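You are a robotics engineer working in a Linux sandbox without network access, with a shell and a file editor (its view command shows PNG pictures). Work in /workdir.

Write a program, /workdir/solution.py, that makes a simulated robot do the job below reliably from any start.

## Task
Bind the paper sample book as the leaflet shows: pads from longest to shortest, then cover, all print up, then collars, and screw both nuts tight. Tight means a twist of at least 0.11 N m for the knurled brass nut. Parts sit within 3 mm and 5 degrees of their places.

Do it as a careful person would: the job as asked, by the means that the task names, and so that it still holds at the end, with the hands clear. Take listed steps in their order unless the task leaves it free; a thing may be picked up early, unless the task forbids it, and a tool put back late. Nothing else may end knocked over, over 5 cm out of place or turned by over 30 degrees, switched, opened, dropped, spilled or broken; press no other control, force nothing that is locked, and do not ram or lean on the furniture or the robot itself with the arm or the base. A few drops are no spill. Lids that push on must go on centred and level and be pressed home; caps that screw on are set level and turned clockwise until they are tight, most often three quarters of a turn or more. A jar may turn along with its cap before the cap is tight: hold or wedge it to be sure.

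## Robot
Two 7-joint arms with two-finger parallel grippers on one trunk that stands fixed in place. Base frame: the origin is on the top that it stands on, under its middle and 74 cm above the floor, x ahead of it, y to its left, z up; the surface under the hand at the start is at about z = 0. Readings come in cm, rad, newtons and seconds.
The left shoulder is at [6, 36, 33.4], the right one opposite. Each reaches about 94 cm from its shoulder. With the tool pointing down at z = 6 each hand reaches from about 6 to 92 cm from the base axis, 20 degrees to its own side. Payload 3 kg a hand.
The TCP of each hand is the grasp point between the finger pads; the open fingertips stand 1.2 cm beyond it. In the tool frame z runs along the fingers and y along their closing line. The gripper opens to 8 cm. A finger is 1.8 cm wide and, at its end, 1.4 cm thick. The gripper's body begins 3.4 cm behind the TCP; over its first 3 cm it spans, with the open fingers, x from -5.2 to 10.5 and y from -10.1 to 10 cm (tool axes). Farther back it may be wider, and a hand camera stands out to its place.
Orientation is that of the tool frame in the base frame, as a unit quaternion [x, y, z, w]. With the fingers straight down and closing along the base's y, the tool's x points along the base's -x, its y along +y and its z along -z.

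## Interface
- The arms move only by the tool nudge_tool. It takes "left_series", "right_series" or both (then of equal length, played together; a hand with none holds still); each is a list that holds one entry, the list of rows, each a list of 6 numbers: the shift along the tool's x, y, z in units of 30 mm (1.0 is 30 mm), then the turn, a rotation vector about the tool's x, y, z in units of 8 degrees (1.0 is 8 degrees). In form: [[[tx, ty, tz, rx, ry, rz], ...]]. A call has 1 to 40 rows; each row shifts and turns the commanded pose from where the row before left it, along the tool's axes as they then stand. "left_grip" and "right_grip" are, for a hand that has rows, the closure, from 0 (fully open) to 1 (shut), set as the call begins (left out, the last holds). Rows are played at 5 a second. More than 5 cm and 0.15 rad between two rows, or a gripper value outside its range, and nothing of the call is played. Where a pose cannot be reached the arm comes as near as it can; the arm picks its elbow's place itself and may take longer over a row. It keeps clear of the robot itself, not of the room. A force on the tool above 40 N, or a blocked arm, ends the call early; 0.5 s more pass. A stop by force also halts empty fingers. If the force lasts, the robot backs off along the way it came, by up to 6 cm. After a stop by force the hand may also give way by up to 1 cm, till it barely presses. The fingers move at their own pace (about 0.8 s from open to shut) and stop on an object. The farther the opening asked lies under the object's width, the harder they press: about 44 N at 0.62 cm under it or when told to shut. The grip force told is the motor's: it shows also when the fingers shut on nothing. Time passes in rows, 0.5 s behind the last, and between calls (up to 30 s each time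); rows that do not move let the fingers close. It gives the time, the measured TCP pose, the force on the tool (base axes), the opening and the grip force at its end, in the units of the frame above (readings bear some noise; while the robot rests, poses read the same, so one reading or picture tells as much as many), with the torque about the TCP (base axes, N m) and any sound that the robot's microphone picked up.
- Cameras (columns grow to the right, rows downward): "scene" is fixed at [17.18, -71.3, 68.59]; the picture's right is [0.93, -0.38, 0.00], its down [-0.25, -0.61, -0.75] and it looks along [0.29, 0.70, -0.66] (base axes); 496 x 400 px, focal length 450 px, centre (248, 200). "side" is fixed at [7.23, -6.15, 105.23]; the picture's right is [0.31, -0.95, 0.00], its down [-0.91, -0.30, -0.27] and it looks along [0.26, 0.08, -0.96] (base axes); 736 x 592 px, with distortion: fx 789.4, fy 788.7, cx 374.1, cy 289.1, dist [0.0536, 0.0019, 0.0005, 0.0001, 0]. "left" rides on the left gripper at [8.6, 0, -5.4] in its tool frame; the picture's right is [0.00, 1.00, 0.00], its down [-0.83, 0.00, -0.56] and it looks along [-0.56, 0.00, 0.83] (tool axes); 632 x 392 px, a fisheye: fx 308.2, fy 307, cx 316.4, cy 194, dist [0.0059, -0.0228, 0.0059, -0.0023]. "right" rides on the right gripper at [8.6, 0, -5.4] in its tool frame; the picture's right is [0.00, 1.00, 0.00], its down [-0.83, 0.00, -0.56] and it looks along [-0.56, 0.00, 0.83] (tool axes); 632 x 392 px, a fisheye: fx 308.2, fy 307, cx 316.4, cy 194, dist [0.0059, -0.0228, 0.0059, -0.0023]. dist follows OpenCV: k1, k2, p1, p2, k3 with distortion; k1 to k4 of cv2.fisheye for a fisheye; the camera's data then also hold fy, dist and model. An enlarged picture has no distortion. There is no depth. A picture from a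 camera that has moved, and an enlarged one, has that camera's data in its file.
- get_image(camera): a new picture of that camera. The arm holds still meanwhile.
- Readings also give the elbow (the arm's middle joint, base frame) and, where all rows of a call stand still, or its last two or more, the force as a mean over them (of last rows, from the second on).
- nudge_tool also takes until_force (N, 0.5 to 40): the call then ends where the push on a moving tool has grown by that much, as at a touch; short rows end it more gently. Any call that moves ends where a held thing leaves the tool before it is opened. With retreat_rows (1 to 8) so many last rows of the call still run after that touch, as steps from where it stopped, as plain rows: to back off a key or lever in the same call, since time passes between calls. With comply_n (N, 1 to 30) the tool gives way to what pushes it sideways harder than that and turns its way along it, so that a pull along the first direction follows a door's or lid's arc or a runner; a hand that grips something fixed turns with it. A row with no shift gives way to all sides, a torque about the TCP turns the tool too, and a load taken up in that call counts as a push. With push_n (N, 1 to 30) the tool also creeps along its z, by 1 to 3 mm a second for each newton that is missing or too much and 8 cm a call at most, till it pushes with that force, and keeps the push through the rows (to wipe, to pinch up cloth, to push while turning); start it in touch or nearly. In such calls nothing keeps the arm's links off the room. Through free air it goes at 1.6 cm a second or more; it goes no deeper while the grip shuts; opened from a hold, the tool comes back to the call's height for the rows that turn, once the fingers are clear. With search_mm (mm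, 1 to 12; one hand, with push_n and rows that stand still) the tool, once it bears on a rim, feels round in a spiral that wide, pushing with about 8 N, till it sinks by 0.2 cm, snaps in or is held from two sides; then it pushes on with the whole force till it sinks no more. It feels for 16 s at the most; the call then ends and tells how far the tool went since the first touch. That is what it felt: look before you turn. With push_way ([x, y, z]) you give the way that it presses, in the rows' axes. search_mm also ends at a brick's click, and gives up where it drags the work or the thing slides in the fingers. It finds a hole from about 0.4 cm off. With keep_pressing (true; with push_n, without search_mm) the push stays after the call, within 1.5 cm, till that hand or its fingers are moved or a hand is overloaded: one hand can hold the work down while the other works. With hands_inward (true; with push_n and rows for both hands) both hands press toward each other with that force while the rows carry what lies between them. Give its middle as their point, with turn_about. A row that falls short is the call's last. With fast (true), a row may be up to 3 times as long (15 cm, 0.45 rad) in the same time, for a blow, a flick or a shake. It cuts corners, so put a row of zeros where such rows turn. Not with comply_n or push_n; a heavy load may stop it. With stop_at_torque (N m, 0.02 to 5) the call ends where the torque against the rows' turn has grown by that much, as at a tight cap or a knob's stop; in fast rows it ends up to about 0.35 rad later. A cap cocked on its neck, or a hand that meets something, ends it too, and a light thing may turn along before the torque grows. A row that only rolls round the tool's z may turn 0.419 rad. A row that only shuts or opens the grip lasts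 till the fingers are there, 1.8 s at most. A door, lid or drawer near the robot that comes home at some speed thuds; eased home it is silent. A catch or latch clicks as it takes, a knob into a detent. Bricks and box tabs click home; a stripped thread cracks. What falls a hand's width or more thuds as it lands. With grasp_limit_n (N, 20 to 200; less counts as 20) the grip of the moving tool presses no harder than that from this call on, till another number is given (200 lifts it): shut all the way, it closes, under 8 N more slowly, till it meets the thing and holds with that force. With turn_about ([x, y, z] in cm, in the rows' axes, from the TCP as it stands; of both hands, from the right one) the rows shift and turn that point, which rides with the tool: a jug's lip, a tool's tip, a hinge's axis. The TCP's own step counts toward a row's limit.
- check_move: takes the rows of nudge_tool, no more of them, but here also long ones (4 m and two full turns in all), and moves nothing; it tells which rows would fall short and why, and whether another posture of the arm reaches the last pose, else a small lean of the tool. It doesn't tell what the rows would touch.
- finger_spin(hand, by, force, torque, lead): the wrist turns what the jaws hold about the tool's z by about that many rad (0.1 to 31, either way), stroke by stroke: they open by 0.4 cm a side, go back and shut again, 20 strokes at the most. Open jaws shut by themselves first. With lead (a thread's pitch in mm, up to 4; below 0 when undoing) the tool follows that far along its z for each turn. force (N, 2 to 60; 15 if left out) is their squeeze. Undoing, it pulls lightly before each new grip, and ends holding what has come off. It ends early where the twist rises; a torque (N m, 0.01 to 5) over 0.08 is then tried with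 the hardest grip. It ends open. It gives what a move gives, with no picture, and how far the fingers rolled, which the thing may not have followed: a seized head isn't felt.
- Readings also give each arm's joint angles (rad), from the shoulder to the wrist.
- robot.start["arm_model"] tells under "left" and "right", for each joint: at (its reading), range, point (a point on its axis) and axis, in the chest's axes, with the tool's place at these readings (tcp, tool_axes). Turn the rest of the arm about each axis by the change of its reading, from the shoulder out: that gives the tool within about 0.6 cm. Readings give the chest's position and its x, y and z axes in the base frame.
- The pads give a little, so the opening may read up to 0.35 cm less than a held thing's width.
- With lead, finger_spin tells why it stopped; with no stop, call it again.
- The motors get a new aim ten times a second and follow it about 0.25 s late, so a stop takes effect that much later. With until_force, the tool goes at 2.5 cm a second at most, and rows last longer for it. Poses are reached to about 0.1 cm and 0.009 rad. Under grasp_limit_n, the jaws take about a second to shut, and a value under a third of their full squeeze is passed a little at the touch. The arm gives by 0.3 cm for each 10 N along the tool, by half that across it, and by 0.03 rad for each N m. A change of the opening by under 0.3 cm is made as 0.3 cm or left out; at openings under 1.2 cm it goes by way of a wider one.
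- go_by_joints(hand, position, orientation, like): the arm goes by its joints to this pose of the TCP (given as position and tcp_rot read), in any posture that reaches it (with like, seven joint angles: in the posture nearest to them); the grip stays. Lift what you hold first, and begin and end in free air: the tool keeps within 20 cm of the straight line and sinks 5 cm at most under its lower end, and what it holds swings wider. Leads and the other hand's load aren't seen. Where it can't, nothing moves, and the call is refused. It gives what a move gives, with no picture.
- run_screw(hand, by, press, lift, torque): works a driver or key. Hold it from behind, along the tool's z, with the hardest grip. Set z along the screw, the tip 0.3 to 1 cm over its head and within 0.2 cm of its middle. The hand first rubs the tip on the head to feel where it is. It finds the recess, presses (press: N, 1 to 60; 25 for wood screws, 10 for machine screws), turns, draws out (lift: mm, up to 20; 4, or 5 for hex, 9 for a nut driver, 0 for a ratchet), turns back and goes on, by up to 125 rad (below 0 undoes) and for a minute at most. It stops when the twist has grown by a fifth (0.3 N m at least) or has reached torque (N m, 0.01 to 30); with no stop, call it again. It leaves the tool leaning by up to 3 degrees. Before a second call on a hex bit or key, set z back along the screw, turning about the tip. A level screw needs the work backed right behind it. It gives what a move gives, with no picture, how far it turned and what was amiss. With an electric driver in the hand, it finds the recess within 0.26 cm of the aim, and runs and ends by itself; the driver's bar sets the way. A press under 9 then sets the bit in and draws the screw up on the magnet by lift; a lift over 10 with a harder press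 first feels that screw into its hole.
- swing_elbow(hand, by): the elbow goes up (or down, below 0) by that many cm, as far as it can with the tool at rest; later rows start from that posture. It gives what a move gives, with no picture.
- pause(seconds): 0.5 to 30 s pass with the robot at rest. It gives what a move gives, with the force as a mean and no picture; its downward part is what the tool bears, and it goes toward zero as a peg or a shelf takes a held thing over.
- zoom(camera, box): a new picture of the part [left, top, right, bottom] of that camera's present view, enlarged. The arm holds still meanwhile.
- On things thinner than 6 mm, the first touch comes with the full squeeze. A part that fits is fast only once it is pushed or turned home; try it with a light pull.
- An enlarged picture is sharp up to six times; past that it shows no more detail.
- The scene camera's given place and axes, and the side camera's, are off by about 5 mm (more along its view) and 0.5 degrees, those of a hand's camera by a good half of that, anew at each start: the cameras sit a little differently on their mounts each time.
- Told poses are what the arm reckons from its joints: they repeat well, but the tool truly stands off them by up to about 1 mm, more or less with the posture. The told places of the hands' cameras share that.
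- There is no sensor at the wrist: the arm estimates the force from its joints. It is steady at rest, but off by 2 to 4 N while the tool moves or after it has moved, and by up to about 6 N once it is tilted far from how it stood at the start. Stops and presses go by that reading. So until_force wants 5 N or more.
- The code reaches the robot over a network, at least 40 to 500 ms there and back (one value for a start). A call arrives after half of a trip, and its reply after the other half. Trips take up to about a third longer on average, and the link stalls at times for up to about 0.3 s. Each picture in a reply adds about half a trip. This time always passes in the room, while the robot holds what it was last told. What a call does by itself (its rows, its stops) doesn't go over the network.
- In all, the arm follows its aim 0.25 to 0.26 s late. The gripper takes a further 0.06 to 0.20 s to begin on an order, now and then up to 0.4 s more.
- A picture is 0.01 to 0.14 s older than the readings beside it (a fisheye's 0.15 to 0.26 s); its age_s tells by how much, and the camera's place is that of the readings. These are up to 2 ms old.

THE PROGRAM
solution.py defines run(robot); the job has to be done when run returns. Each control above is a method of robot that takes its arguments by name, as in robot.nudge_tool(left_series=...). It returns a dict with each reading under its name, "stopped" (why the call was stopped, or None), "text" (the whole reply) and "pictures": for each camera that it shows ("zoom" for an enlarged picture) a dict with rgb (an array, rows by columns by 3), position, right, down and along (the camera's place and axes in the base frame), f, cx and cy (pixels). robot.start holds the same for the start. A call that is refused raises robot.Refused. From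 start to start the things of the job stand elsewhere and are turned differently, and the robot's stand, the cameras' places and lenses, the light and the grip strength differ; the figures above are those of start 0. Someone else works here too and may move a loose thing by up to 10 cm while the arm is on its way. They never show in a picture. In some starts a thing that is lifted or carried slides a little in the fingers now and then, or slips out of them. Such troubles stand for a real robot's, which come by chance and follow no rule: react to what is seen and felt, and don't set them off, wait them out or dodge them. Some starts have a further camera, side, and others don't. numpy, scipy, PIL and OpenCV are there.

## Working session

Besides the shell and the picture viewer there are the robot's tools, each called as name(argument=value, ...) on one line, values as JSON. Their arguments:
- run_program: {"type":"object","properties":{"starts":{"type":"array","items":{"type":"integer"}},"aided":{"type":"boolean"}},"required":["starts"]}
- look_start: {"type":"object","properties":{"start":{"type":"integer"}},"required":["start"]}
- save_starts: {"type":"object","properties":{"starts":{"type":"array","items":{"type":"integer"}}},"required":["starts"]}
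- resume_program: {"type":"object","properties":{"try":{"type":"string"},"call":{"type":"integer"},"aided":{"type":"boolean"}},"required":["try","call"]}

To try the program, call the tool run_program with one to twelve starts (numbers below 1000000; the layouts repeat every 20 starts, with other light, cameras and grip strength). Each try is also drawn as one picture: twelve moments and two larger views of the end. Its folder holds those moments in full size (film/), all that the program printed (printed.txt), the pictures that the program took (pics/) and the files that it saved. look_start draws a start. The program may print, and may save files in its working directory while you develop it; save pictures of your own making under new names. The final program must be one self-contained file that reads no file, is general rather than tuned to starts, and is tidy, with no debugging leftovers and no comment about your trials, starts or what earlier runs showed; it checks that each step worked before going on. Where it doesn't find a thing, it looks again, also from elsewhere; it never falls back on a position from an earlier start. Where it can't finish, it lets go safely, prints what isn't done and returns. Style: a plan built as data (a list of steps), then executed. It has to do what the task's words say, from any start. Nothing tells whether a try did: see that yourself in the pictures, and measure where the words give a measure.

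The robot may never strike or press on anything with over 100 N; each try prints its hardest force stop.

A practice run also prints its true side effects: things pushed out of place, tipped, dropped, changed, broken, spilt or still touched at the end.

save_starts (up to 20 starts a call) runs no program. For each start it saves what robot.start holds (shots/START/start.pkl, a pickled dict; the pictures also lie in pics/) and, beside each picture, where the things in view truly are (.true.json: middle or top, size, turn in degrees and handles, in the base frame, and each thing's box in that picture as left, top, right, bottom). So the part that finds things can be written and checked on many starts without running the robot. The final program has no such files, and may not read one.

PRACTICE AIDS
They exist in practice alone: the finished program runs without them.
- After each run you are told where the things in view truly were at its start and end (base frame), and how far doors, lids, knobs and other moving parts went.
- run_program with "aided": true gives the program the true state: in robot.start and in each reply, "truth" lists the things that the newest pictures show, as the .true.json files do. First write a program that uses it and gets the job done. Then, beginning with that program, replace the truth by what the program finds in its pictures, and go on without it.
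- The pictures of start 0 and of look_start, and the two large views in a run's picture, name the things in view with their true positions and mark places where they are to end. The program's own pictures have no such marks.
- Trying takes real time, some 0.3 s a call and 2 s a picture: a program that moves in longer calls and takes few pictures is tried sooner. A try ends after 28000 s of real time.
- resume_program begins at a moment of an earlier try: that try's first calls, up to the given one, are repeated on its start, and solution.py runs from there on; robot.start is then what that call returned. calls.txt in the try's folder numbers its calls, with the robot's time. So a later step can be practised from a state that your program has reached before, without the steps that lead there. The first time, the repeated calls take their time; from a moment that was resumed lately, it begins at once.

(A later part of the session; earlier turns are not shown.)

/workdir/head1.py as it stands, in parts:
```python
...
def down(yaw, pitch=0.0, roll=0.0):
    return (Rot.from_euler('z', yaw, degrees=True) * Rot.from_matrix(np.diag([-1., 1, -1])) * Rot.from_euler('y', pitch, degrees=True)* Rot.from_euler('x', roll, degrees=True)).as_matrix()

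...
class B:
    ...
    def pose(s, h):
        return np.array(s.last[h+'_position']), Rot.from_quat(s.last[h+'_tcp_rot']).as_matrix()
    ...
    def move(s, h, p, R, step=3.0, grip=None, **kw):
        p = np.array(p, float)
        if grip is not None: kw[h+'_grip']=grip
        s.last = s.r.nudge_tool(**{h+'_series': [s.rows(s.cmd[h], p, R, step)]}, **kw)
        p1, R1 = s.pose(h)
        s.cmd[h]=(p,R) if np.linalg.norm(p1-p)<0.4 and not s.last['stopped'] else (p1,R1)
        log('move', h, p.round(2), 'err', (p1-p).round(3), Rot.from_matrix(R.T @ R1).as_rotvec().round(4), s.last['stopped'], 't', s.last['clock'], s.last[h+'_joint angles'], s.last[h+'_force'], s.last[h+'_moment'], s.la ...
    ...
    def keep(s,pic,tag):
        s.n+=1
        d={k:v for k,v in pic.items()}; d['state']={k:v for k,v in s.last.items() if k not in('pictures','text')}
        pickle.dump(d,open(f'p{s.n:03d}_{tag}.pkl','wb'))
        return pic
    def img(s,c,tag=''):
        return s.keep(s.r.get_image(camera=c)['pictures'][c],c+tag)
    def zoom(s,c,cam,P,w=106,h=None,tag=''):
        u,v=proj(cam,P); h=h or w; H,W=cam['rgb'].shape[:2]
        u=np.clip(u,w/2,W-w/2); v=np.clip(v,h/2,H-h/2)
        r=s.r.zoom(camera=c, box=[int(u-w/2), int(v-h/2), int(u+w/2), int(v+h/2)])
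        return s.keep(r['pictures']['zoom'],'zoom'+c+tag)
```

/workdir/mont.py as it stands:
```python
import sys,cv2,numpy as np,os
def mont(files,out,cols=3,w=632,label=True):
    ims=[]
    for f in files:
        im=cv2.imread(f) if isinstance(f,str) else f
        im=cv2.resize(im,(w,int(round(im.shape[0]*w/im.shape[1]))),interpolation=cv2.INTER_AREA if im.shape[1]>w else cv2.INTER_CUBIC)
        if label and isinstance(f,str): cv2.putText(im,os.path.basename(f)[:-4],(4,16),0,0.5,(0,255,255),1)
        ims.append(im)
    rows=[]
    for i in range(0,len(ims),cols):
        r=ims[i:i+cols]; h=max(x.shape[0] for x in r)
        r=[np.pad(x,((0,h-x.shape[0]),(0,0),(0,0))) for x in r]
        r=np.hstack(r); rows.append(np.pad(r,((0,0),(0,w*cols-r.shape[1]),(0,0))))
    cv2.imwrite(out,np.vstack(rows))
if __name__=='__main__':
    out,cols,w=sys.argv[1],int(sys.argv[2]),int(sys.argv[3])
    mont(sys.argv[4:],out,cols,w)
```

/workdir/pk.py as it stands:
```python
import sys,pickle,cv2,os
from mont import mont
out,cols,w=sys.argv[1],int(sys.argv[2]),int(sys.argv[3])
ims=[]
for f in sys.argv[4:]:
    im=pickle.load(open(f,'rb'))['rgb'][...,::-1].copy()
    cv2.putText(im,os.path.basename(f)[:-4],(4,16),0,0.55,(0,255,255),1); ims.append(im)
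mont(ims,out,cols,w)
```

View /workdir/v/m.png

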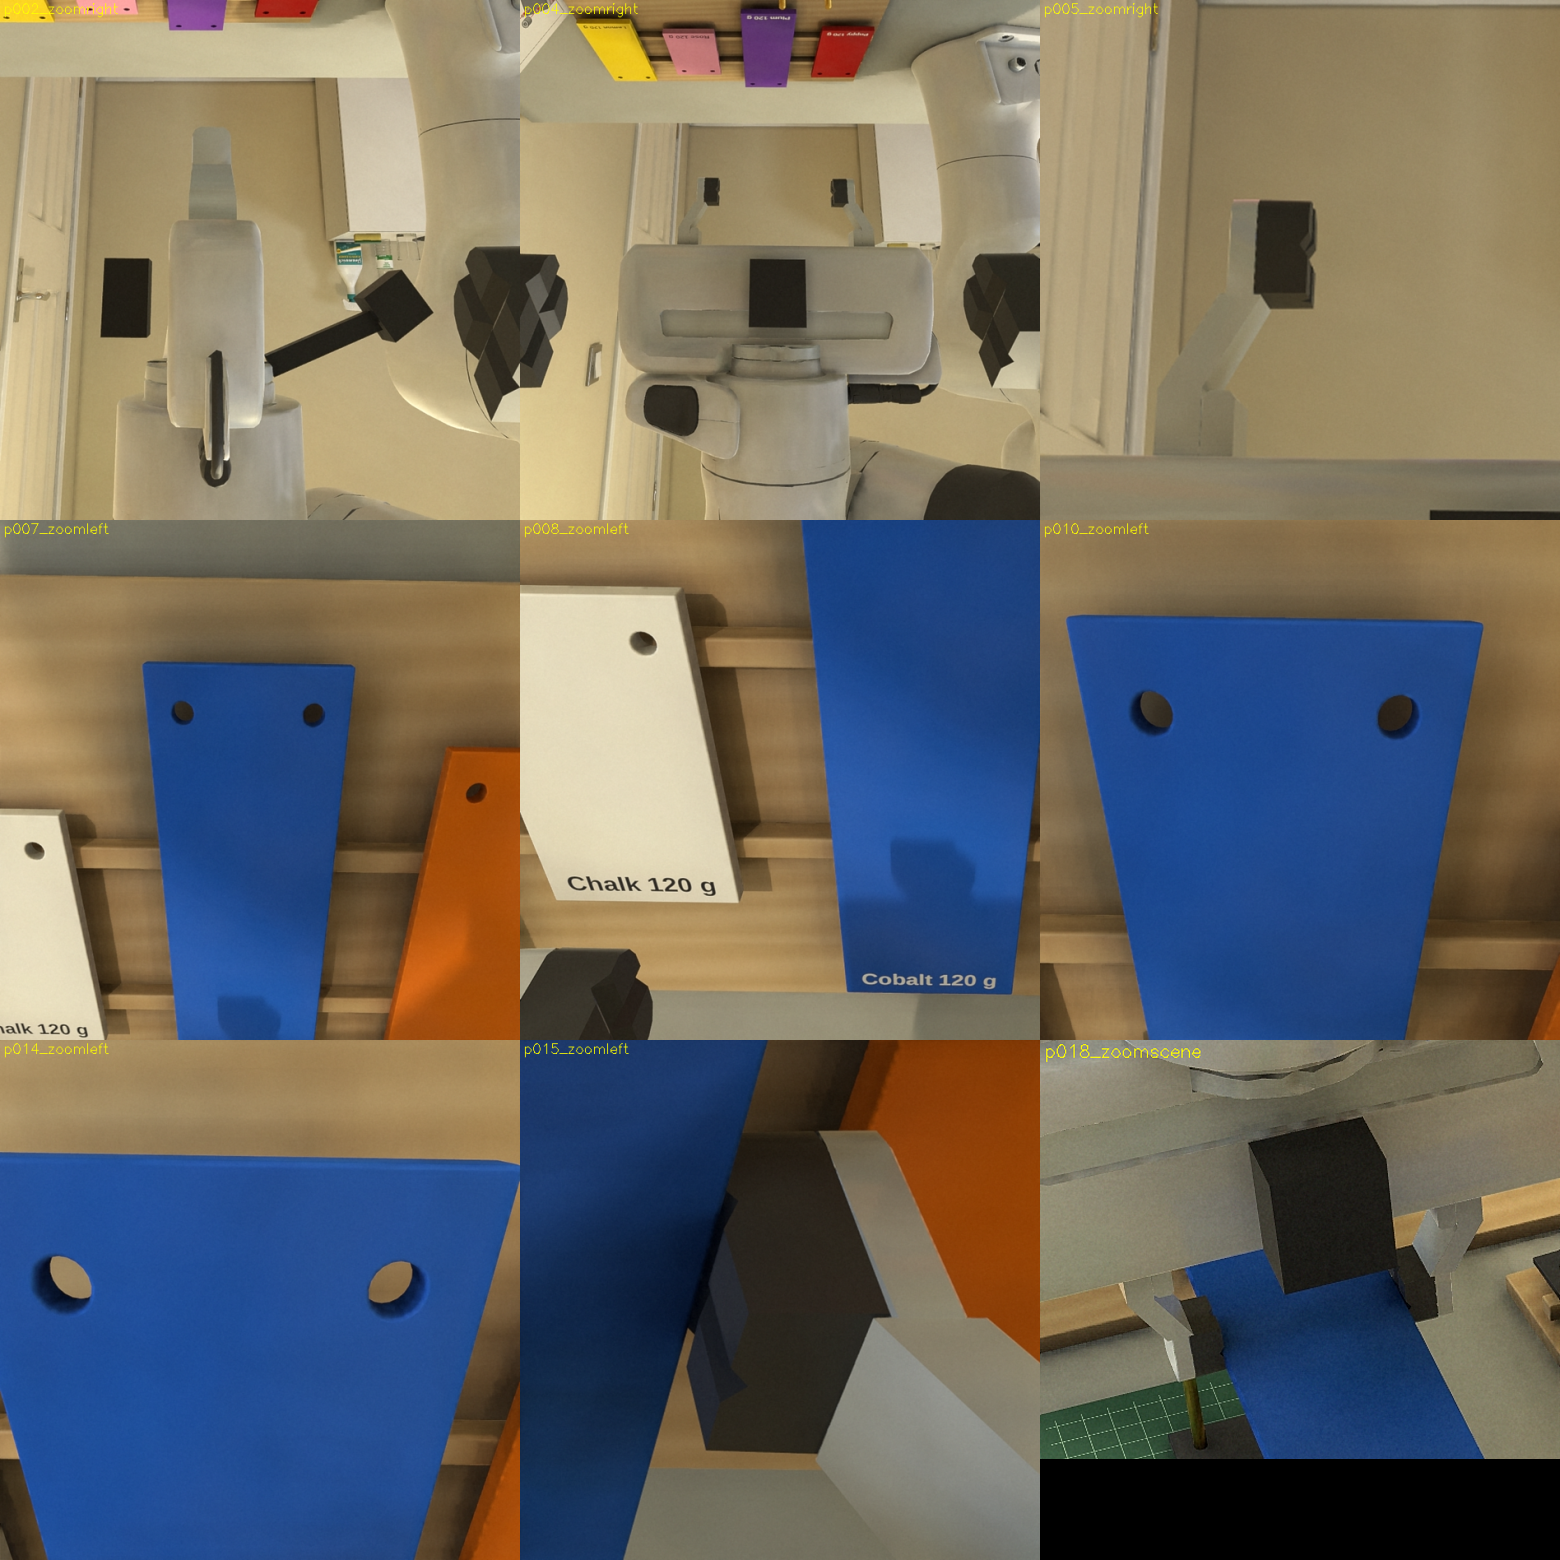

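```bash
cd /workdir; cat > vu.py <<'EOF'
import pickle,numpy as np,cv2
from scipy.spatial.transform import Rotation as Rot
def load(f):
    import glob
    return pickle.load(open(glob.glob(f)[0],'rb'))
def proj(cam,P):
    d=np.asarray(P,float)-cam['position']
    x,y,z=d@cam['right'],d@cam['down'],d@cam['along']
    if cam.get('model')=='fisheye':
        r=np.hypot(x,y)+1e-9; th=np.arctan2(r,z); k=cam['dist']
        td=th*(1+k[0]*th**2+k[1]*th**4+k[2]*th**6+k[3]*th**8)
        return np.stack([cam['cx']+cam['f']*td*x/r,cam['cy']+cam['fy']*td*y/r],-1)
    return np.stack([cam['cx']+cam['f']*x/z,cam['cy']+cam['f']*y/z],-1)
def ortho(cam,o,ex,ey,w,h,s,grid=True):
    u,v=np.meshgrid((np.arange(int(w*s))+.5)/s,(np.arange(int(h*s))+.5)/s)
    P=np.array(o,float)+u[...,None]*np.array(ex,float)+v[...,None]*np.array(ey,float)
    uv=proj(cam,P).astype(np.float32)
    im=cv2.remap(cam['rgb'],uv[...,0],uv[...,1],cv2.INTER_LINEAR)[...,::-1].copy()
    if grid:
        for i in range(int(w)+1):
            for j in range(int(h)+1):
                cv2.drawMarker(im,(int(i*s),int(j*s)),(0,255,0),0,5)
            cv2.putText(im,'%g'%round(np.dot(o,ex)+i,1),(int(i*s)-4,10),0,0.33,(0,255,255))
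        for j in range(int(h)+1): cv2.putText(im,'%g'%round(np.dot(o,ey)+j,1),(0,int(j*s)+4),0,0.33,(0,255,255))
    return im
EOF
python3 - <<'EOF'
from vu import *
from mont import mont
R='runs/004_start0/'
c=load(R+'p002*'); t=np.array(c['state']['left_position']); print(t,c['position'])
c=dict(c); c['position']=c['position']-t
a=ortho(c,[-12,0,10],[1,0,0],[0,0,-1],19,13,40)
c=load(R+'p004*'); t=np.array(c['state']['left_position']); c['position']=c['position']-t
b=ortho(c,[-11,-3,10],[1,0,0],[0,0,-1],22,13,36)
c=load(R+'p007*'); 
d=ortho(c,[35,-16,2.2],[1,0,0],[0,-1,0],11,15,50)
d2=ortho(c,[35,-16,1.6],[1,0,0],[0,-1,0],11,15,50)
mont([a,b],'v/a.png',2,780); mont([d,d2],'v/b.png',2,550)
mont(['v/a.png'],'v/a.png',1,1560,False)
cv2.imwrite('v/m.png',np.vstack([cv2.imread('v/a.png'),np.pad(cv2.imread('v/b.png'),((0,0),(0,460),(0,0)))]))
EOF
```

```text
[32.01 12.   22.03] [ 33.11 -24.23  28.5 ]
```

View /workdir/v/m.png

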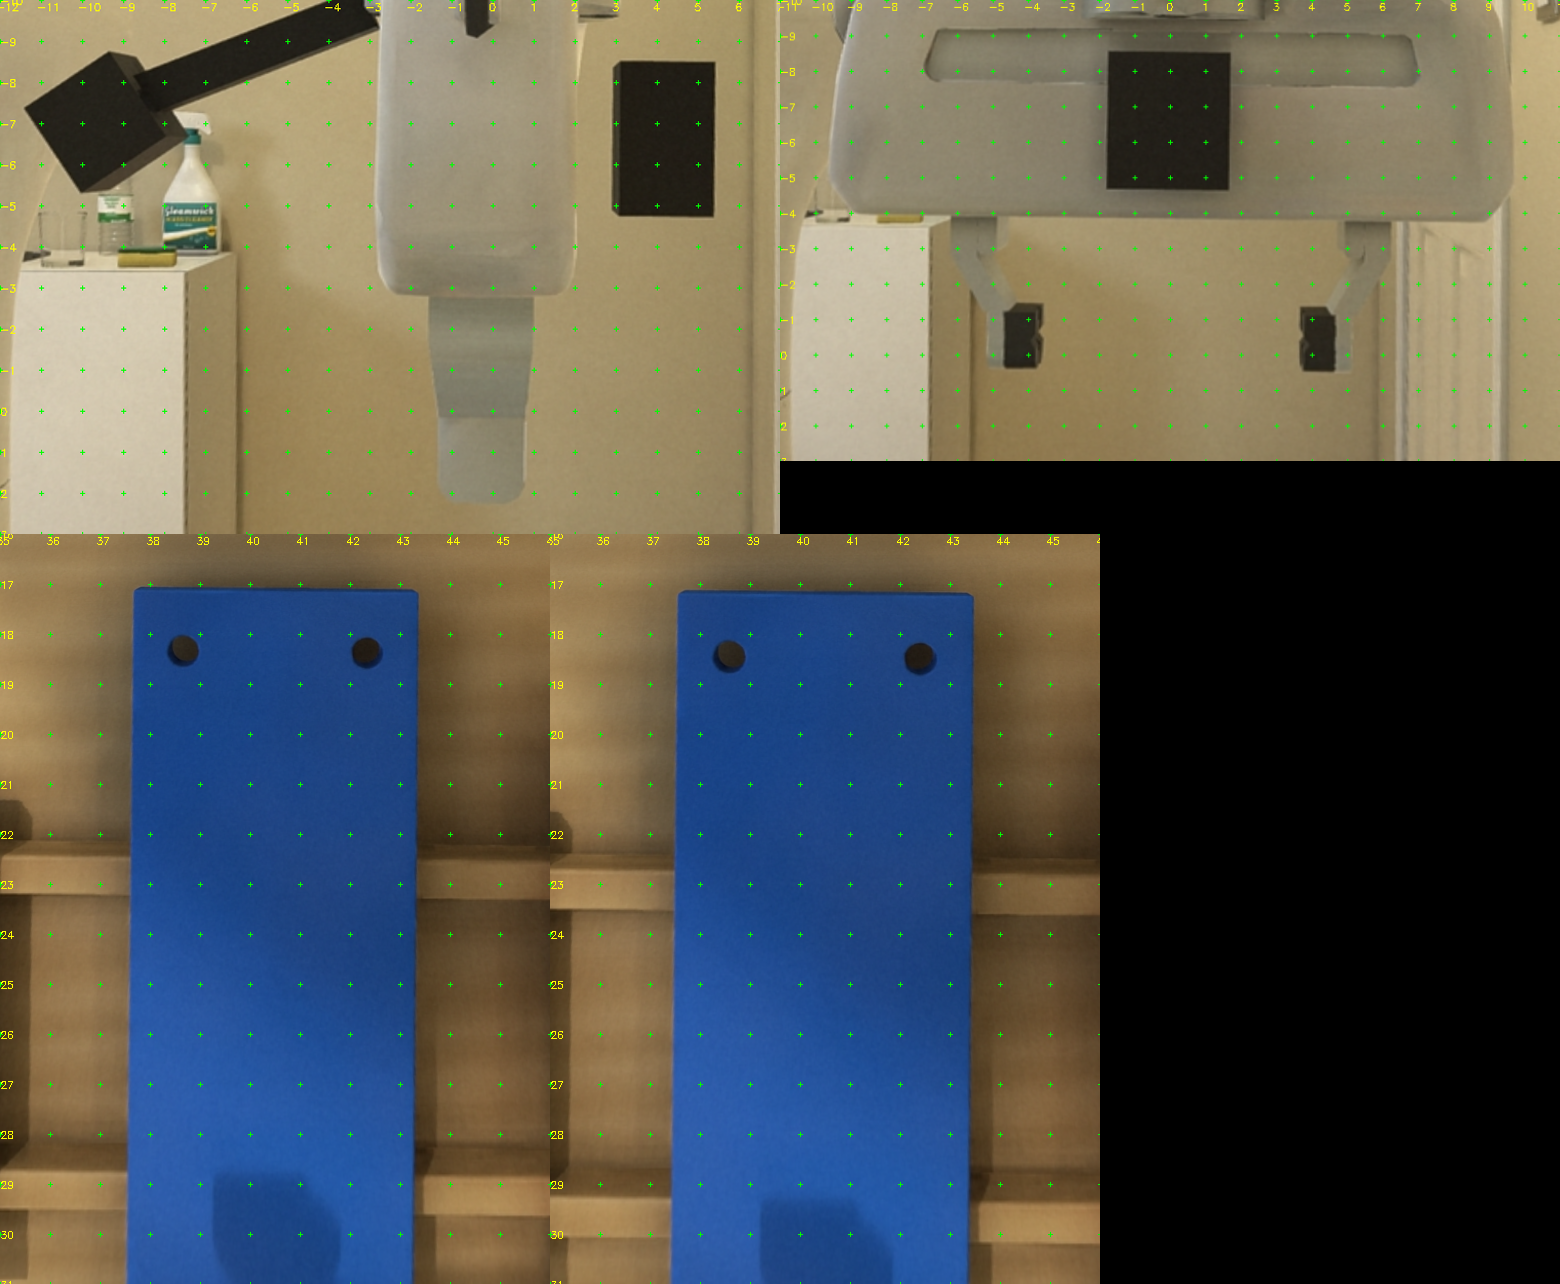

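```bash
cd /workdir
python3 - <<'EOF'
import pickle,numpy as np
np.set_printoptions(precision=4,suppress=True,linewidth=200)
for i in (0,1,2,3,4):
    s=pickle.load(open(f'shots/{i}/start.pkl','rb'))
    for h in('left','right'):
        R=np.array(s['arm_model'][h]['tool_axes']).T; p=np.array(s[h+'_position']); c=s['pictures'][h]
        print(i,h,R.T@(c['position']-p),R.T@c['right'],R.T@c['along'],c['f'],c['cx'],c['cy'],c['rgb'].shape)
EOF
cat head1.py > solution.py; cat >> solution.py <<'EOF'
def run(robot):
    b = B(robot)
    T = robot.start['truth']
    bk=[t for t in T if t['name'].startswith('back')][0]
    a=np.radians(bk['yaw']+180); c0=np.array(bk['centre']); tip=c0+8.8*np.array([np.cos(a),np.sin(a),0]); tip[2]=7.5
    b.move('right', [45, -48, 45], down(0))
    b.move('left', [40, 15, 33], down(0))
    b.move('left', [24, 0, 30], down(0))
    b.img('left','survey')
    def view(P,yaw,pitch,rel,w,tag):
        R=down(yaw,pitch); b.move('left',np.array(P)-R@np.array(rel,float),R)
        c=b.img('left',tag); b.zoom('left',c,P,w,tag=tag)
    view(tip,-90,0,[5,0,8],160,'cal')
    view(tip,-90,0,[5,0,3],220,'cal')
    view(tip,-90,0,[5,6,3],220,'cal')
    view(tip,-30,0,[0,0,3],220,'cal')
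    view(tip,-90,25,[0,0,4],220,'cal')
    b.move('left', [32, tip[1]-8, 18], down(-45))
    for dy in (-9,9):
        view([44,c0[1]+dy,0],0,0,[1,0,16],300,'wide')
    for t in T:
        if t['name'].endswith(('nut','collar')):
            P=np.array(t['centre'])
            view(P,0,0,[-2,0,7],90,'part')
            view(P,0,0,[1,4,6],100,'part')
EOF
sed -i "s/d={k:v for k,v in pic.items()};/d={k:v for k,v in pic.items()}; d['truth0']=s.r.start.get('truth');/" solution.py head1.py
```

```text
0 left [ 8.7514  0.0556 -5.4573] [-0.      1.      0.0001] [-0.5616 -0.      0.8275] 308.2 316.4 194.0 (392, 632, 3)
0 right [ 8.5386 -0.0611 -5.4865] [-0.0001  1.     -0.    ] [-0.5614 -0.      0.8275] 308.2 316.4 194.0 (392, 632, 3)
1 left [ 8.7132  0.0946 -5.4548] [-0.0004  1.     -0.0017] [-0.5625  0.0012  0.8269] 308.2 316.4 194.0 (392, 632, 3)
1 right [ 8.5594 -0.0716 -5.4808] [-0.0003  1.     -0.0018] [-0.5625  0.0012  0.8268] 308.2 316.4 194.0 (392, 632, 3)
2 left [ 8.4595  0.0233 -5.4308] [-0.001   1.      0.0003] [-0.5621 -0.0008  0.8272] 308.2 316.4 194.0 (392, 632, 3)
2 right [ 8.7684  0.0146 -5.4726] [-0.0011  1.      0.    ] [-0.5619 -0.0006  0.8272] 308.2 316.4 194.0 (392, 632, 3)
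3 left [ 8.7427 -0.0241 -5.4356] [ 0.0014  1.     -0.0004] [-0.5625  0.0011  0.8268] 308.2 316.4 194.0 (392, 632, 3)
3 right [ 8.5577  0.0689 -5.478 ] [ 0.0015  1.     -0.0007] [-0.5623  0.0014  0.827 ] 308.2 316.4 194.0 (392, 632, 3)
4 left [ 8.7606 -0.0122 -5.4591] [ 0.      1.     -0.0007] [-0.5613  0.0006  0.8275] 308.2 316.4 194.0 (392, 632, 3)
4 right [ 8.5145  0.0012 -5.5185] [ 0.0002  1.     -0.0008] [-0.5613  0.0008  0.8276] 308.2 316.4 194.0 (392, 632, 3)
```

run_program(starts=[22,23,30,32,34,37,38,39], aided=true)

```text
start 22: the program ran to its end; ended at 36 s after 50 calls; force stops 0; side effects: none; picture: runs/005_start22/film.png
truly, at the start (base frame, cm): back board with posts middle [29.5, 2.0, 3.9], turned -90.0 degrees; purple paper pad middle [32.2, 30.5, 1.9], turned -90.0 degrees; blue paper pad middle [40.8, -26.5, 1.9], turned -90.0 degrees; green paper pad middle [23.6, -26.5, 1.9], turned -90.0 degrees; yellow paper pad middle [49.4, 30.5, 1.9], turned -90.0 degrees; orange paper pad middle [49.4, -26.5, 1.9], turned -90.0 degrees; red paper pad middle [23.6, 30.5, 1.9], turned -90.0 degrees; pink paper pad middle [40.8, 30.5, 1.9], turned -90.0 degrees; white paper pad middle [32.2, -26.5, 1.9], turned -90.0 degrees; front cover middle [45.3, 10.7, 1.8], turned -93.0 degrees; steel collar middle [40.1, -5.1, 0.7], turned -91.0 degrees; steel collar middle [42.8, -8.5, 1.2], turned -74.0 degrees; knurled brass nut middle [48.1, -3.8, 1.5], turned -80.0 degrees; knurled brass nut middle [42.0, 2.9, 1.5], turned -87.0 degrees; sample book leaflet middle [62.6, 2.0, 13.3], turned -90.0 degrees; left pad board middle [36.5, 30.5, 0.8], turned -90.0 degrees
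truly, at the end (base frame, cm): back board with posts middle [29.5, 2.0, 3.9], turned -90.0 degrees; purple paper pad middle [32.2, 30.5, 1.9], turned -90.0 degrees; blue paper pad middle [40.8, -26.5, 1.9], turned -90.0 degrees; green paper pad middle [23.6, -26.5, 1.9], turned -90.0 degrees; yellow paper pad middle [49.4, 30.5, 1.9], turned -90.0 degrees; orange paper pad middle [49.4, -26.5, 1.9], turned -90.0 degrees; red paper pad middle [23.6, 30.5, 1.9], turned -90.0 degrees; pink paper pad middle [40.8, 30.5, 1.9], turned -90.0 degrees; white paper pad middle [32.2, -26.5, 1.9], turned -90.0 degrees; front cover middle [45.3, 10.7, 1.8], turned -93.0 degrees; steel collar middle [40.1, -5.1, 0.7], turned -91.0 degrees; steel collar middle [42.8, -8.5, 1.2], turned -74.0 degrees; knurled brass nut middle [48.1, -3.8, 1.5], turned -80.0 degrees; knurled brass nut middle [42.0, 2.9, 1.5], turned -87.0 degrees; cover board middle [44.8, 2.2, 0.8], turned -93.0 degrees; green work mat middle [29.5, 2.0, 0.2], turned -90.0 degrees

start 23: the program ran to its end; ended at 36 s after 50 calls; force stops 0; side effects: none; picture: runs/005_start23/film.png
truly, at the start (base frame, cm): back board with posts middle [29.5, 2.0, 3.9], turned -90.0 degrees; purple paper pad middle [32.2, 30.5, 1.9], turned -90.0 degrees; blue paper pad middle [40.8, -26.5, 1.9], turned -90.0 degrees; green paper pad middle [23.6, -26.5, 1.9], turned -90.0 degrees; yellow paper pad middle [49.4, 30.5, 1.9], turned -90.0 degrees; orange paper pad middle [49.4, -26.5, 1.9], turned -90.0 degrees; red paper pad middle [23.6, 30.5, 1.9], turned -90.0 degrees; pink paper pad middle [40.8, 30.5, 1.9], turned -90.0 degrees; white paper pad middle [32.2, -26.5, 1.9], turned -90.0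 degrees; front cover middle [44.0, 10.5, 1.8], turned -90.0 degrees; steel collar middle [39.7, 2.6, 0.7], turned 87.0 degrees; steel collar middle [49.0, -12.7, 0.4], turned 134.0 degrees; knurled brass nut middle [49.0, -4.4, 0.7], turned 35.0 degrees; knurled brass nut middle [38.3, -3.2, 0.7], turned -31.0 degrees; left pad board middle [36.5, 30.5, 0.8], turned -90.0 degrees; sample book leaflet middle [62.6, 2.0, 13.3], turned -90.0 degrees
truly, at the end (base frame, cm): back board with posts middle [29.5, 2.0, 3.9], turned -90.0 degrees; purple paper pad middle [32.2, 30.5, 1.9], turned -90.0 degrees; blue paper pad middle [40.8, -26.5, 1.9], turned -90.0 degrees; green paper pad middle [23.6, -26.5, 1.9], turned -90.0 degrees; yellow paper pad middle [49.4, 30.5, 1.9], turned -90.0 degrees; orange paper pad middle [49.4, -26.5, 1.9], turned -90.0 degrees; red paper pad middle [23.6, 30.5, 1.9], turned -90.0 degrees; pink paper pad middle [40.8, 30.5, 1.9], turned -90.0 degrees; white paper pad middle [32.2, -26.5, 1.9], turned -90.0 degrees; front cover middle [44.0, 10.5, 1.8], turned -90.0 degrees; steel collar middle [39.7, 2.6, 0.7], turned 87.0 degrees; steel collar middle [49.0, -12.7, 0.4], turned 134.0 degrees; knurled brass nut middle [49.0, -4.4, 0.7], turned 35.0 degrees; knurled brass nut middle [38.3, -3.2, 0.7], turned -31.0 degrees; cover board middle [44.0, 2.0, 0.8], turned -90.0 degrees; green work mat middle [29.5, 2.0, 0.2], turned -90.0 degrees

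start 30: the program ran to its end; ended at 42 s after 50 calls; force stops 0; side effects: none; picture: runs/005_start30/film.png
truly, at the start (base frame, cm): back board with posts middle [29.5, 2.0, 3.9], turned -90.0 degrees; purple paper pad middle [32.2, 30.5, 1.9], turned -90.0 degrees; blue paper pad middle [40.8, -26.5, 1.9], turned -90.0 degrees; green paper pad middle [23.6, -26.5, 1.9], turned -90.0 degrees; yellow paper pad middle [49.4, 30.5, 1.9], turned -90.0 degrees; orange paper pad middle [49.4, -26.5, 1.9], turned -90.0 degrees; red paper pad middle [23.6, 30.5, 1.9], turned -90.0 degrees; pink paper pad middle [40.8, 30.5, 1.9], turned -90.0 degrees; white paper pad middle [32.2, -26.5, 1.9], turned -90.0 degrees; front cover middle [44.0, 10.5, 1.8], turned -90.0 degrees; steel collar middle [41.1, -12.5, 0.4], turned -54.0 degrees; steel collar middle [47.3, -1.8, 1.2], turned 77.0 degrees; knurled brass nut middle [49.8, 10.9, 0.7], turned 92.0 degrees; knurled brass nut middle [48.9, -13.0, 0.9], turned -146.0 degrees; left pad board middle [36.5, 30.5, 0.8], turned -90.0 degrees; sample book leaflet middle [62.6, 2.0, 13.3], turned -90.0 degrees
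truly, at the end (base frame, cm): back board with posts middle [29.5, 2.0, 3.9], turned -90.0 degrees; purple paper pad middle [32.2, 30.5, 1.9], turned -90.0 degrees; blue paper pad middle [40.8, -26.5, 1.9], turned -90.0 degrees; green paper pad middle [23.6, -26.5, 1.9], turned -90.0 degrees; yellow paper pad middle [49.4, 30.5, 1.9], turned -90.0 degrees; orange paper pad middle [49.4, -26.5, 1.9], turned -90.0 degrees; red paper pad middle [23.6, 30.5, 1.9], turned -90.0 degrees; pink paper pad middle [40.8, 30.5, 1.9], turned -90.0 degrees; white paper pad middle [32.2, -26.5, 1.9], turned -90.0 degrees; front cover middle [44.0, 10.5, 1.8], turned -90.0 degrees; steel collar middle [41.1, -12.5, 0.4], turned -54.0 degrees; steel collar middle [47.3, -1.8, 1.2], turned 77.0 degrees; knurled brass nut middle [49.8, 10.9, 0.7], turned 92.0 degrees; knurled brass nut middle [48.9, -13.0, 0.9], turned -146.0 degrees; right pad board middle [36.5, -26.5, 0.8], turned -90.0 degrees; cover board middle [44.0, 2.0, 0.8], turned -90.0 degrees

start 32: the program ran to its end; ended at 40 s after 50 calls; force stops 0; side effects: none; picture: runs/005_start32/film.png
truly, at the start (base frame, cm): back board with posts middle [29.5, 2.0, 3.9], turned -90.0 degrees; purple paper pad middle [32.2, 30.5, 1.9], turned -90.0 degrees; blue paper pad middle [40.8, -26.5, 1.9], turned -90.0 degrees; green paper pad middle [23.6, -26.5, 1.9], turned -90.0 degrees; yellow paper pad middle [49.4, 30.5, 1.9], turned -90.0 degrees; orange paper pad middle [49.4, -26.5, 1.9], turned -90.0 degrees; red paper pad middle [23.6, 30.5, 1.9], turned -90.0 degrees; pink paper pad middle [40.8, 30.5, 1.9], turned -90.0 degrees; white paper pad middle [32.2, -26.5, 1.9], turned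 -90.0 degrees; front cover middle [44.0, 10.5, 1.8], turned -90.0 degrees; steel collar middle [43.8, 17.0, 0.4], turned 70.0 degrees; steel collar middle [49.7, 16.1, 0.4], turned -142.0 degrees; knurled brass nut middle [38.9, -6.5, 0.7], turned -7.0 degrees; knurled brass nut middle [49.3, 2.7, 0.9], turned -86.0 degrees; sample book leaflet middle [62.6, 2.0, 13.3], turned -90.0 degrees; left pad board middle [36.5, 30.5, 0.8], turned -90.0 degrees
truly, at the end (base frame, cm): back board with posts middle [29.5, 2.0, 3.9], turned -90.0 degrees; purple paper pad middle [32.2, 30.5, 1.9], turned -90.0 degrees; blue paper pad middle [40.8, -26.5, 1.9], turned -90.0 degrees; green paper pad middle [23.6, -26.5, 1.9], turned -90.0 degrees; yellow paper pad middle [49.4, 30.5, 1.9], turned -90.0 degrees; orange paper pad middle [49.4, -26.5, 1.9], turned -90.0 degrees; red paper pad middle [23.6, 30.5, 1.9], turned -90.0 degrees; pink paper pad middle [40.8, 30.5, 1.9], turned -90.0 degrees; white paper pad middle [32.2, -26.5, 1.9], turned -90.0 degrees; front cover middle [44.0, 10.5, 1.8], turned -90.0 degrees; steel collar middle [43.8, 17.0, 0.4], turned 70.0 degrees; steel collar middle [49.7, 16.1, 0.4], turned -142.0 degrees; knurled brass nut middle [38.9, -6.5, 0.7], turned -7.0 degrees; knurled brass nut middle [49.3, 2.7, 0.9], turned -86.0 degrees; cover board middle [44.0, 2.0, 0.8], turned -90.0 degrees; sample book leaflet middle [62.6, 2.0, 13.3], turned -90.0 degrees

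start 34: the program ran to its end; ended at 45 s after 50 calls; force stops 0; side effects: none; picture: runs/005_start34/film.png
truly, at the start (base frame, cm): back board with posts middle [29.5, 2.0, 3.9], turned -90.0 degrees; purple paper pad middle [32.2, 30.5, 1.9], turned -90.0 degrees; blue paper pad middle [40.8, -26.5, 1.9], turned -90.0 degrees; green paper pad middle [23.6, -26.5, 1.9], turned -90.0 degrees; yellow paper pad middle [49.4, 30.5, 1.9], turned -90.0 degrees; orange paper pad middle [49.4, -26.5, 1.9], turned -90.0 degrees; red paper pad middle [23.6, 30.5, 1.9], turned -90.0 degrees; pink paper pad middle [40.8, 30.5, 1.9], turned -90.0 degrees; white paper pad middle [32.2, -26.5, 1.9], turned -90.0 degrees; front cover middle [44.0, 10.5, 1.8], turned -90.0 degrees; steel collar middle [49.5, 2.8, 0.4], turned -174.0 degrees; steel collar middle [39.7, -0.3, 0.8], turned 72.0 degrees; knurled brass nut middle [39.2, -6.2, 0.7], turned -18.0 degrees; knurled brass nut middle [49.1, -6.2, 0.7], turned 131.0 degrees; sample book leaflet middle [62.6, 2.0, 13.3], turned -90.0 degrees; left pad board middle [36.5, 30.5, 0.8], turned -90.0 degrees
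truly, at the end (base frame, cm): back board with posts middle [29.5, 2.0, 3.9], turned -90.0 degrees; purple paper pad middle [32.2, 30.5, 1.9], turned -90.0 degrees; blue paper pad middle [40.8, -26.5, 1.9], turned -90.0 degrees; green paper pad middle [23.6, -26.5, 1.9], turned -90.0 degrees; yellow paper pad middle [49.4, 30.5, 1.9], turned -90.0 degrees; orange paper pad middle [49.4, -26.5, 1.9], turned -90.0 degrees; red paper pad middle [23.6, 30.5, 1.9], turned -90.0 degrees; pink paper pad middle [40.8, 30.5, 1.9], turned -90.0 degrees; white paper pad middle [32.2, -26.5, 1.9], turned -90.0 degrees; front cover middle [44.0, 10.5, 1.8], turned -90.0 degrees; steel collar middle [49.5, 2.8, 0.4], turned -174.0 degrees; steel collar middle [39.7, -0.3, 0.8], turned 72.0 degrees; knurled brass nut middle [39.2, -6.2, 0.7], turned -18.0 degrees; knurled brass nut middle [49.1, -6.2, 0.7], turned 131.0 degrees; cover board middle [44.0, 2.0, 0.8], turned -90.0 degrees; sample book leaflet middle [62.6, 2.0, 13.3], turned -90.0 degrees

start 37: the program ran to its end; ended at 41 s after 50 calls; force stops 0; side effects: none; picture: runs/005_start37/film.png
truly, at the start (base frame, cm): back board with posts middle [29.5, 2.0, 3.9], turned -90.0 degrees; purple paper pad middle [32.2, 30.5, 1.9], turned -90.0 degrees; blue paper pad middle [40.8, -26.5, 1.9], turned -90.0 degrees; green paper pad middle [23.6, -26.5, 1.9], turned -90.0 degrees; yellow paper pad middle [49.4, 30.5, 1.9], turned -90.0 degrees; orange paper pad middle [49.4, -26.5, 1.9], turned -90.0 degrees; red paper pad middle [23.6, 30.5, 1.9], turned -90.0 degrees; pink paper pad middle [40.8, 30.5, 1.9], turned -90.0 degrees; white paper pad middle [32.2, -26.5, 1.9], turned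 -90.0 degrees; front cover middle [44.0, 10.5, 1.8], turned -90.0 degrees; steel collar middle [42.0, -12.2, 0.8], turned -154.0 degrees; steel collar middle [38.4, -13.1, 0.4], turned 39.0 degrees; knurled brass nut middle [40.4, 3.7, 1.5], turned 45.0 degrees; knurled brass nut middle [49.4, 15.8, 0.7], turned 157.0 degrees; left pad board middle [36.5, 30.5, 0.8], turned -90.0 degrees; sample book leaflet middle [62.6, 2.0, 13.3], turned -90.0 degrees
truly, at the end (base frame, cm): back board with posts middle [29.5, 2.0, 3.9], turned -90.0 degrees; purple paper pad middle [32.2, 30.5, 1.9], turned -90.0 degrees; blue paper pad middle [40.8, -26.5, 1.9], turned -90.0 degrees; green paper pad middle [23.6, -26.5, 1.9], turned -90.0 degrees; yellow paper pad middle [49.4, 30.5, 1.9], turned -90.0 degrees; orange paper pad middle [49.4, -26.5, 1.9], turned -90.0 degrees; red paper pad middle [23.6, 30.5, 1.9], turned -90.0 degrees; pink paper pad middle [40.8, 30.5, 1.9], turned -90.0 degrees; white paper pad middle [32.2, -26.5, 1.9], turned -90.0 degrees; front cover middle [44.0, 10.5, 1.8], turned -90.0 degrees; steel collar middle [42.0, -12.2, 0.8], turned -154.0 degrees; steel collar middle [38.4, -13.1, 0.4], turned 39.0 degrees; knurled brass nut middle [40.4, 3.7, 1.5], turned 45.0 degrees; knurled brass nut middle [49.4, 15.8, 0.7], turned 157.0 degrees; cover board middle [44.0, 2.0, 0.8], turned -90.0 degrees; sample book leaflet middle [62.6, 2.0, 13.3], turned -90.0 degrees

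start 38: the program ran to its end; ended at 47 s after 50 calls; force stops 0; side effects: none; picture: runs/005_start38/film.png
truly, at the start (base frame, cm): back board with posts middle [29.5, -3.0, 3.9], turned -90.0 degrees; purple paper pad middle [31.9, 26.1, 1.9], turned -90.0 degrees; blue paper pad middle [41.0, -30.8, 1.9], turned -90.0 degrees; green paper pad middle [23.8, -31.0, 1.9], turned -90.0 degrees; yellow paper pad middle [49.1, 26.2, 1.9], turned -90.0 degrees; orange paper pad middle [49.6, -30.8, 1.9], turned -90.0 degrees; red paper pad middle [23.3, 26.0, 1.9], turned -90.0 degrees; pink paper pad middle [40.5, 26.2, 1.9], turned -90.0 degrees; white paper pad middle [32.4, -30.9, 1.9], turned -90.0 degrees; front cover middle [44.0, 5.5, 1.8], turned -90.0 degrees; steel collar middle [41.7, -1.7, 1.2], turned 47.0 degrees; steel collar middle [39.6, -5.6, 0.8], turned -109.0 degrees; knurled brass nut middle [48.8, -2.4, 0.7], turned 133.0 degrees; knurled brass nut middle [46.2, -15.1, 1.5], turned -54.0 degrees; sample book leaflet middle [62.6, -2.2, 13.3], turned -90.0 degrees; left pad board middle [36.2, 26.1, 0.8], turned -90.0 degrees
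truly, at the end (base frame, cm): back board with posts middle [29.5, -3.0, 3.9], turned -90.0 degrees; purple paper pad middle [31.9, 26.1, 1.9], turned -90.0 degrees; blue paper pad middle [41.0, -30.8, 1.9], turned -90.0 degrees; green paper pad middle [23.8, -31.0, 1.9], turned -90.0 degrees; yellow paper pad middle [49.1, 26.2, 1.9], turned -90.0 degrees; orange paper pad middle [49.6, -30.8, 1.9], turned -90.0 degrees; red paper pad middle [23.3, 26.0, 1.9], turned -90.0 degrees; pink paper pad middle [40.5, 26.2, 1.9], turned -90.0 degrees; white paper pad middle [32.4, -30.9, 1.9], turned -90.0 degrees; front cover middle [44.0, 5.5, 1.8], turned -90.0 degrees; steel collar middle [41.7, -1.7, 1.2], turned 47.0 degrees; steel collar middle [39.6, -5.6, 0.8], turned -109.0 degrees; knurled brass nut middle [48.8, -2.4, 0.7], turned 133.0 degrees; knurled brass nut middle [46.2, -15.1, 1.5], turned -54.0 degrees; right pad board middle [36.7, -30.9, 0.8], turned -89.0 degrees; cover board middle [44.0, -3.0, 0.8], turned -90.0 degrees

start 39: the program ran to its end; ended at 52 s after 50 calls; force stops 0; side effects: none; picture: runs/005_start39/film.png
truly, at the start (base frame, cm): back board with posts middle [29.5, -3.0, 3.9], turned -90.0 degrees; purple paper pad middle [32.3, 23.7, 1.9], turned -90.0 degrees; blue paper pad middle [40.9, -33.3, 1.9], turned -90.0 degrees; green paper pad middle [23.7, -33.3, 1.9], turned -90.0 degrees; yellow paper pad middle [49.5, 23.7, 1.9], turned -90.0 degrees; orange paper pad middle [49.5, -33.3, 1.9], turned -90.0 degrees; red paper pad middle [23.7, 23.7, 1.9], turned -90.0 degrees; pink paper pad middle [40.9, 23.7, 1.9], turned -90.0 degrees; white paper pad middle [32.3, -33.3, 1.9], turned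 -90.0 degrees; front cover middle [44.0, 5.5, 1.8], turned -90.0 degrees; steel collar middle [39.5, -4.0, 0.4], turned 79.0 degrees; steel collar middle [49.4, -1.9, 0.4], turned -123.0 degrees; knurled brass nut middle [38.4, -11.2, 0.9], turned 82.0 degrees; knurled brass nut middle [49.2, -17.7, 0.7], turned -65.0 degrees; right pad board middle [36.6, -33.3, 0.8], turned -90.0 degrees; sample book leaflet middle [62.7, -4.8, 13.3], turned -90.0 degrees
truly, at the end (base frame, cm): back board with posts middle [29.5, -3.0, 3.9], turned -90.0 degrees; purple paper pad middle [32.3, 23.7, 1.9], turned -90.0 degrees; blue paper pad middle [40.9, -33.3, 1.9], turned -90.0 degrees; green paper pad middle [23.7, -33.3, 1.9], turned -90.0 degrees; yellow paper pad middle [49.5, 23.7, 1.9], turned -90.0 degrees; orange paper pad middle [49.5, -33.3, 1.9], turned -90.0 degrees; red paper pad middle [23.7, 23.7, 1.9], turned -90.0 degrees; pink paper pad middle [40.9, 23.7, 1.9], turned -90.0 degrees; white paper pad middle [32.3, -33.3, 1.9], turned -90.0 degrees; front cover middle [44.0, 5.5, 1.8], turned -90.0 degrees; steel collar middle [39.5, -4.0, 0.4], turned 79.0 degrees; steel collar middle [49.4, -1.9, 0.4], turned -123.0 degrees; knurled brass nut middle [38.4, -11.2, 0.9], turned 82.0 degrees; knurled brass nut middle [49.2, -17.7, 0.7], turned -65.0 degrees; right pad board middle [36.6, -33.3, 0.8], turned -90.0 degrees; sample book leaflet middle [62.7, -4.8, 13.3], turned -90.0 degrees
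```

```bash
cd /workdir; ls runs/005_start22/*.pkl | xargs -n1 basename | tr '\n' ' '; python3 - <<'EOF'
from vu import *
from mont import mont
import glob
ims=[]
for s in (22,23,30,32,34,37,38,39):
    for f in sorted(glob.glob(f'runs/005_start{s}/p*zoomleftpart.pkl')):
        ims.append(load(f)['rgb'][...,::-1].copy())
mont(ims,'v/m.png',8,230)
EOF
```

```text
p001_leftsurvey.pkl p002_leftcal.pkl p003_zoomleftcal.pkl p004_leftcal.pkl p005_zoomleftcal.pkl p006_leftcal.pkl p007_zoomleftcal.pkl p008_leftcal.pkl p009_zoomleftcal.pkl p010_leftcal.pkl p011_zoomleftcal.pkl p012_leftwide.pkl p013_zoomleftwide.pkl p014_leftwide.pkl p015_zoomleftwide.pkl p016_leftpart.pkl p017_zoomleftpart.pkl p018_leftpart.pkl p019_zoomleftpart.pkl p020_leftpart.pkl p021_zoomleftpart.pkl p022_leftpart.pkl p023_zoomleftpart.pkl p024_leftpart.pkl p025_zoomleftpart.pkl p026_leftpart.pkl p027_zoomleftpart.pkl p028_leftpart.pkl p029_zoomleftpart.pkl p030_leftpart.pkl p031_zoomleftpart.pkl 
```

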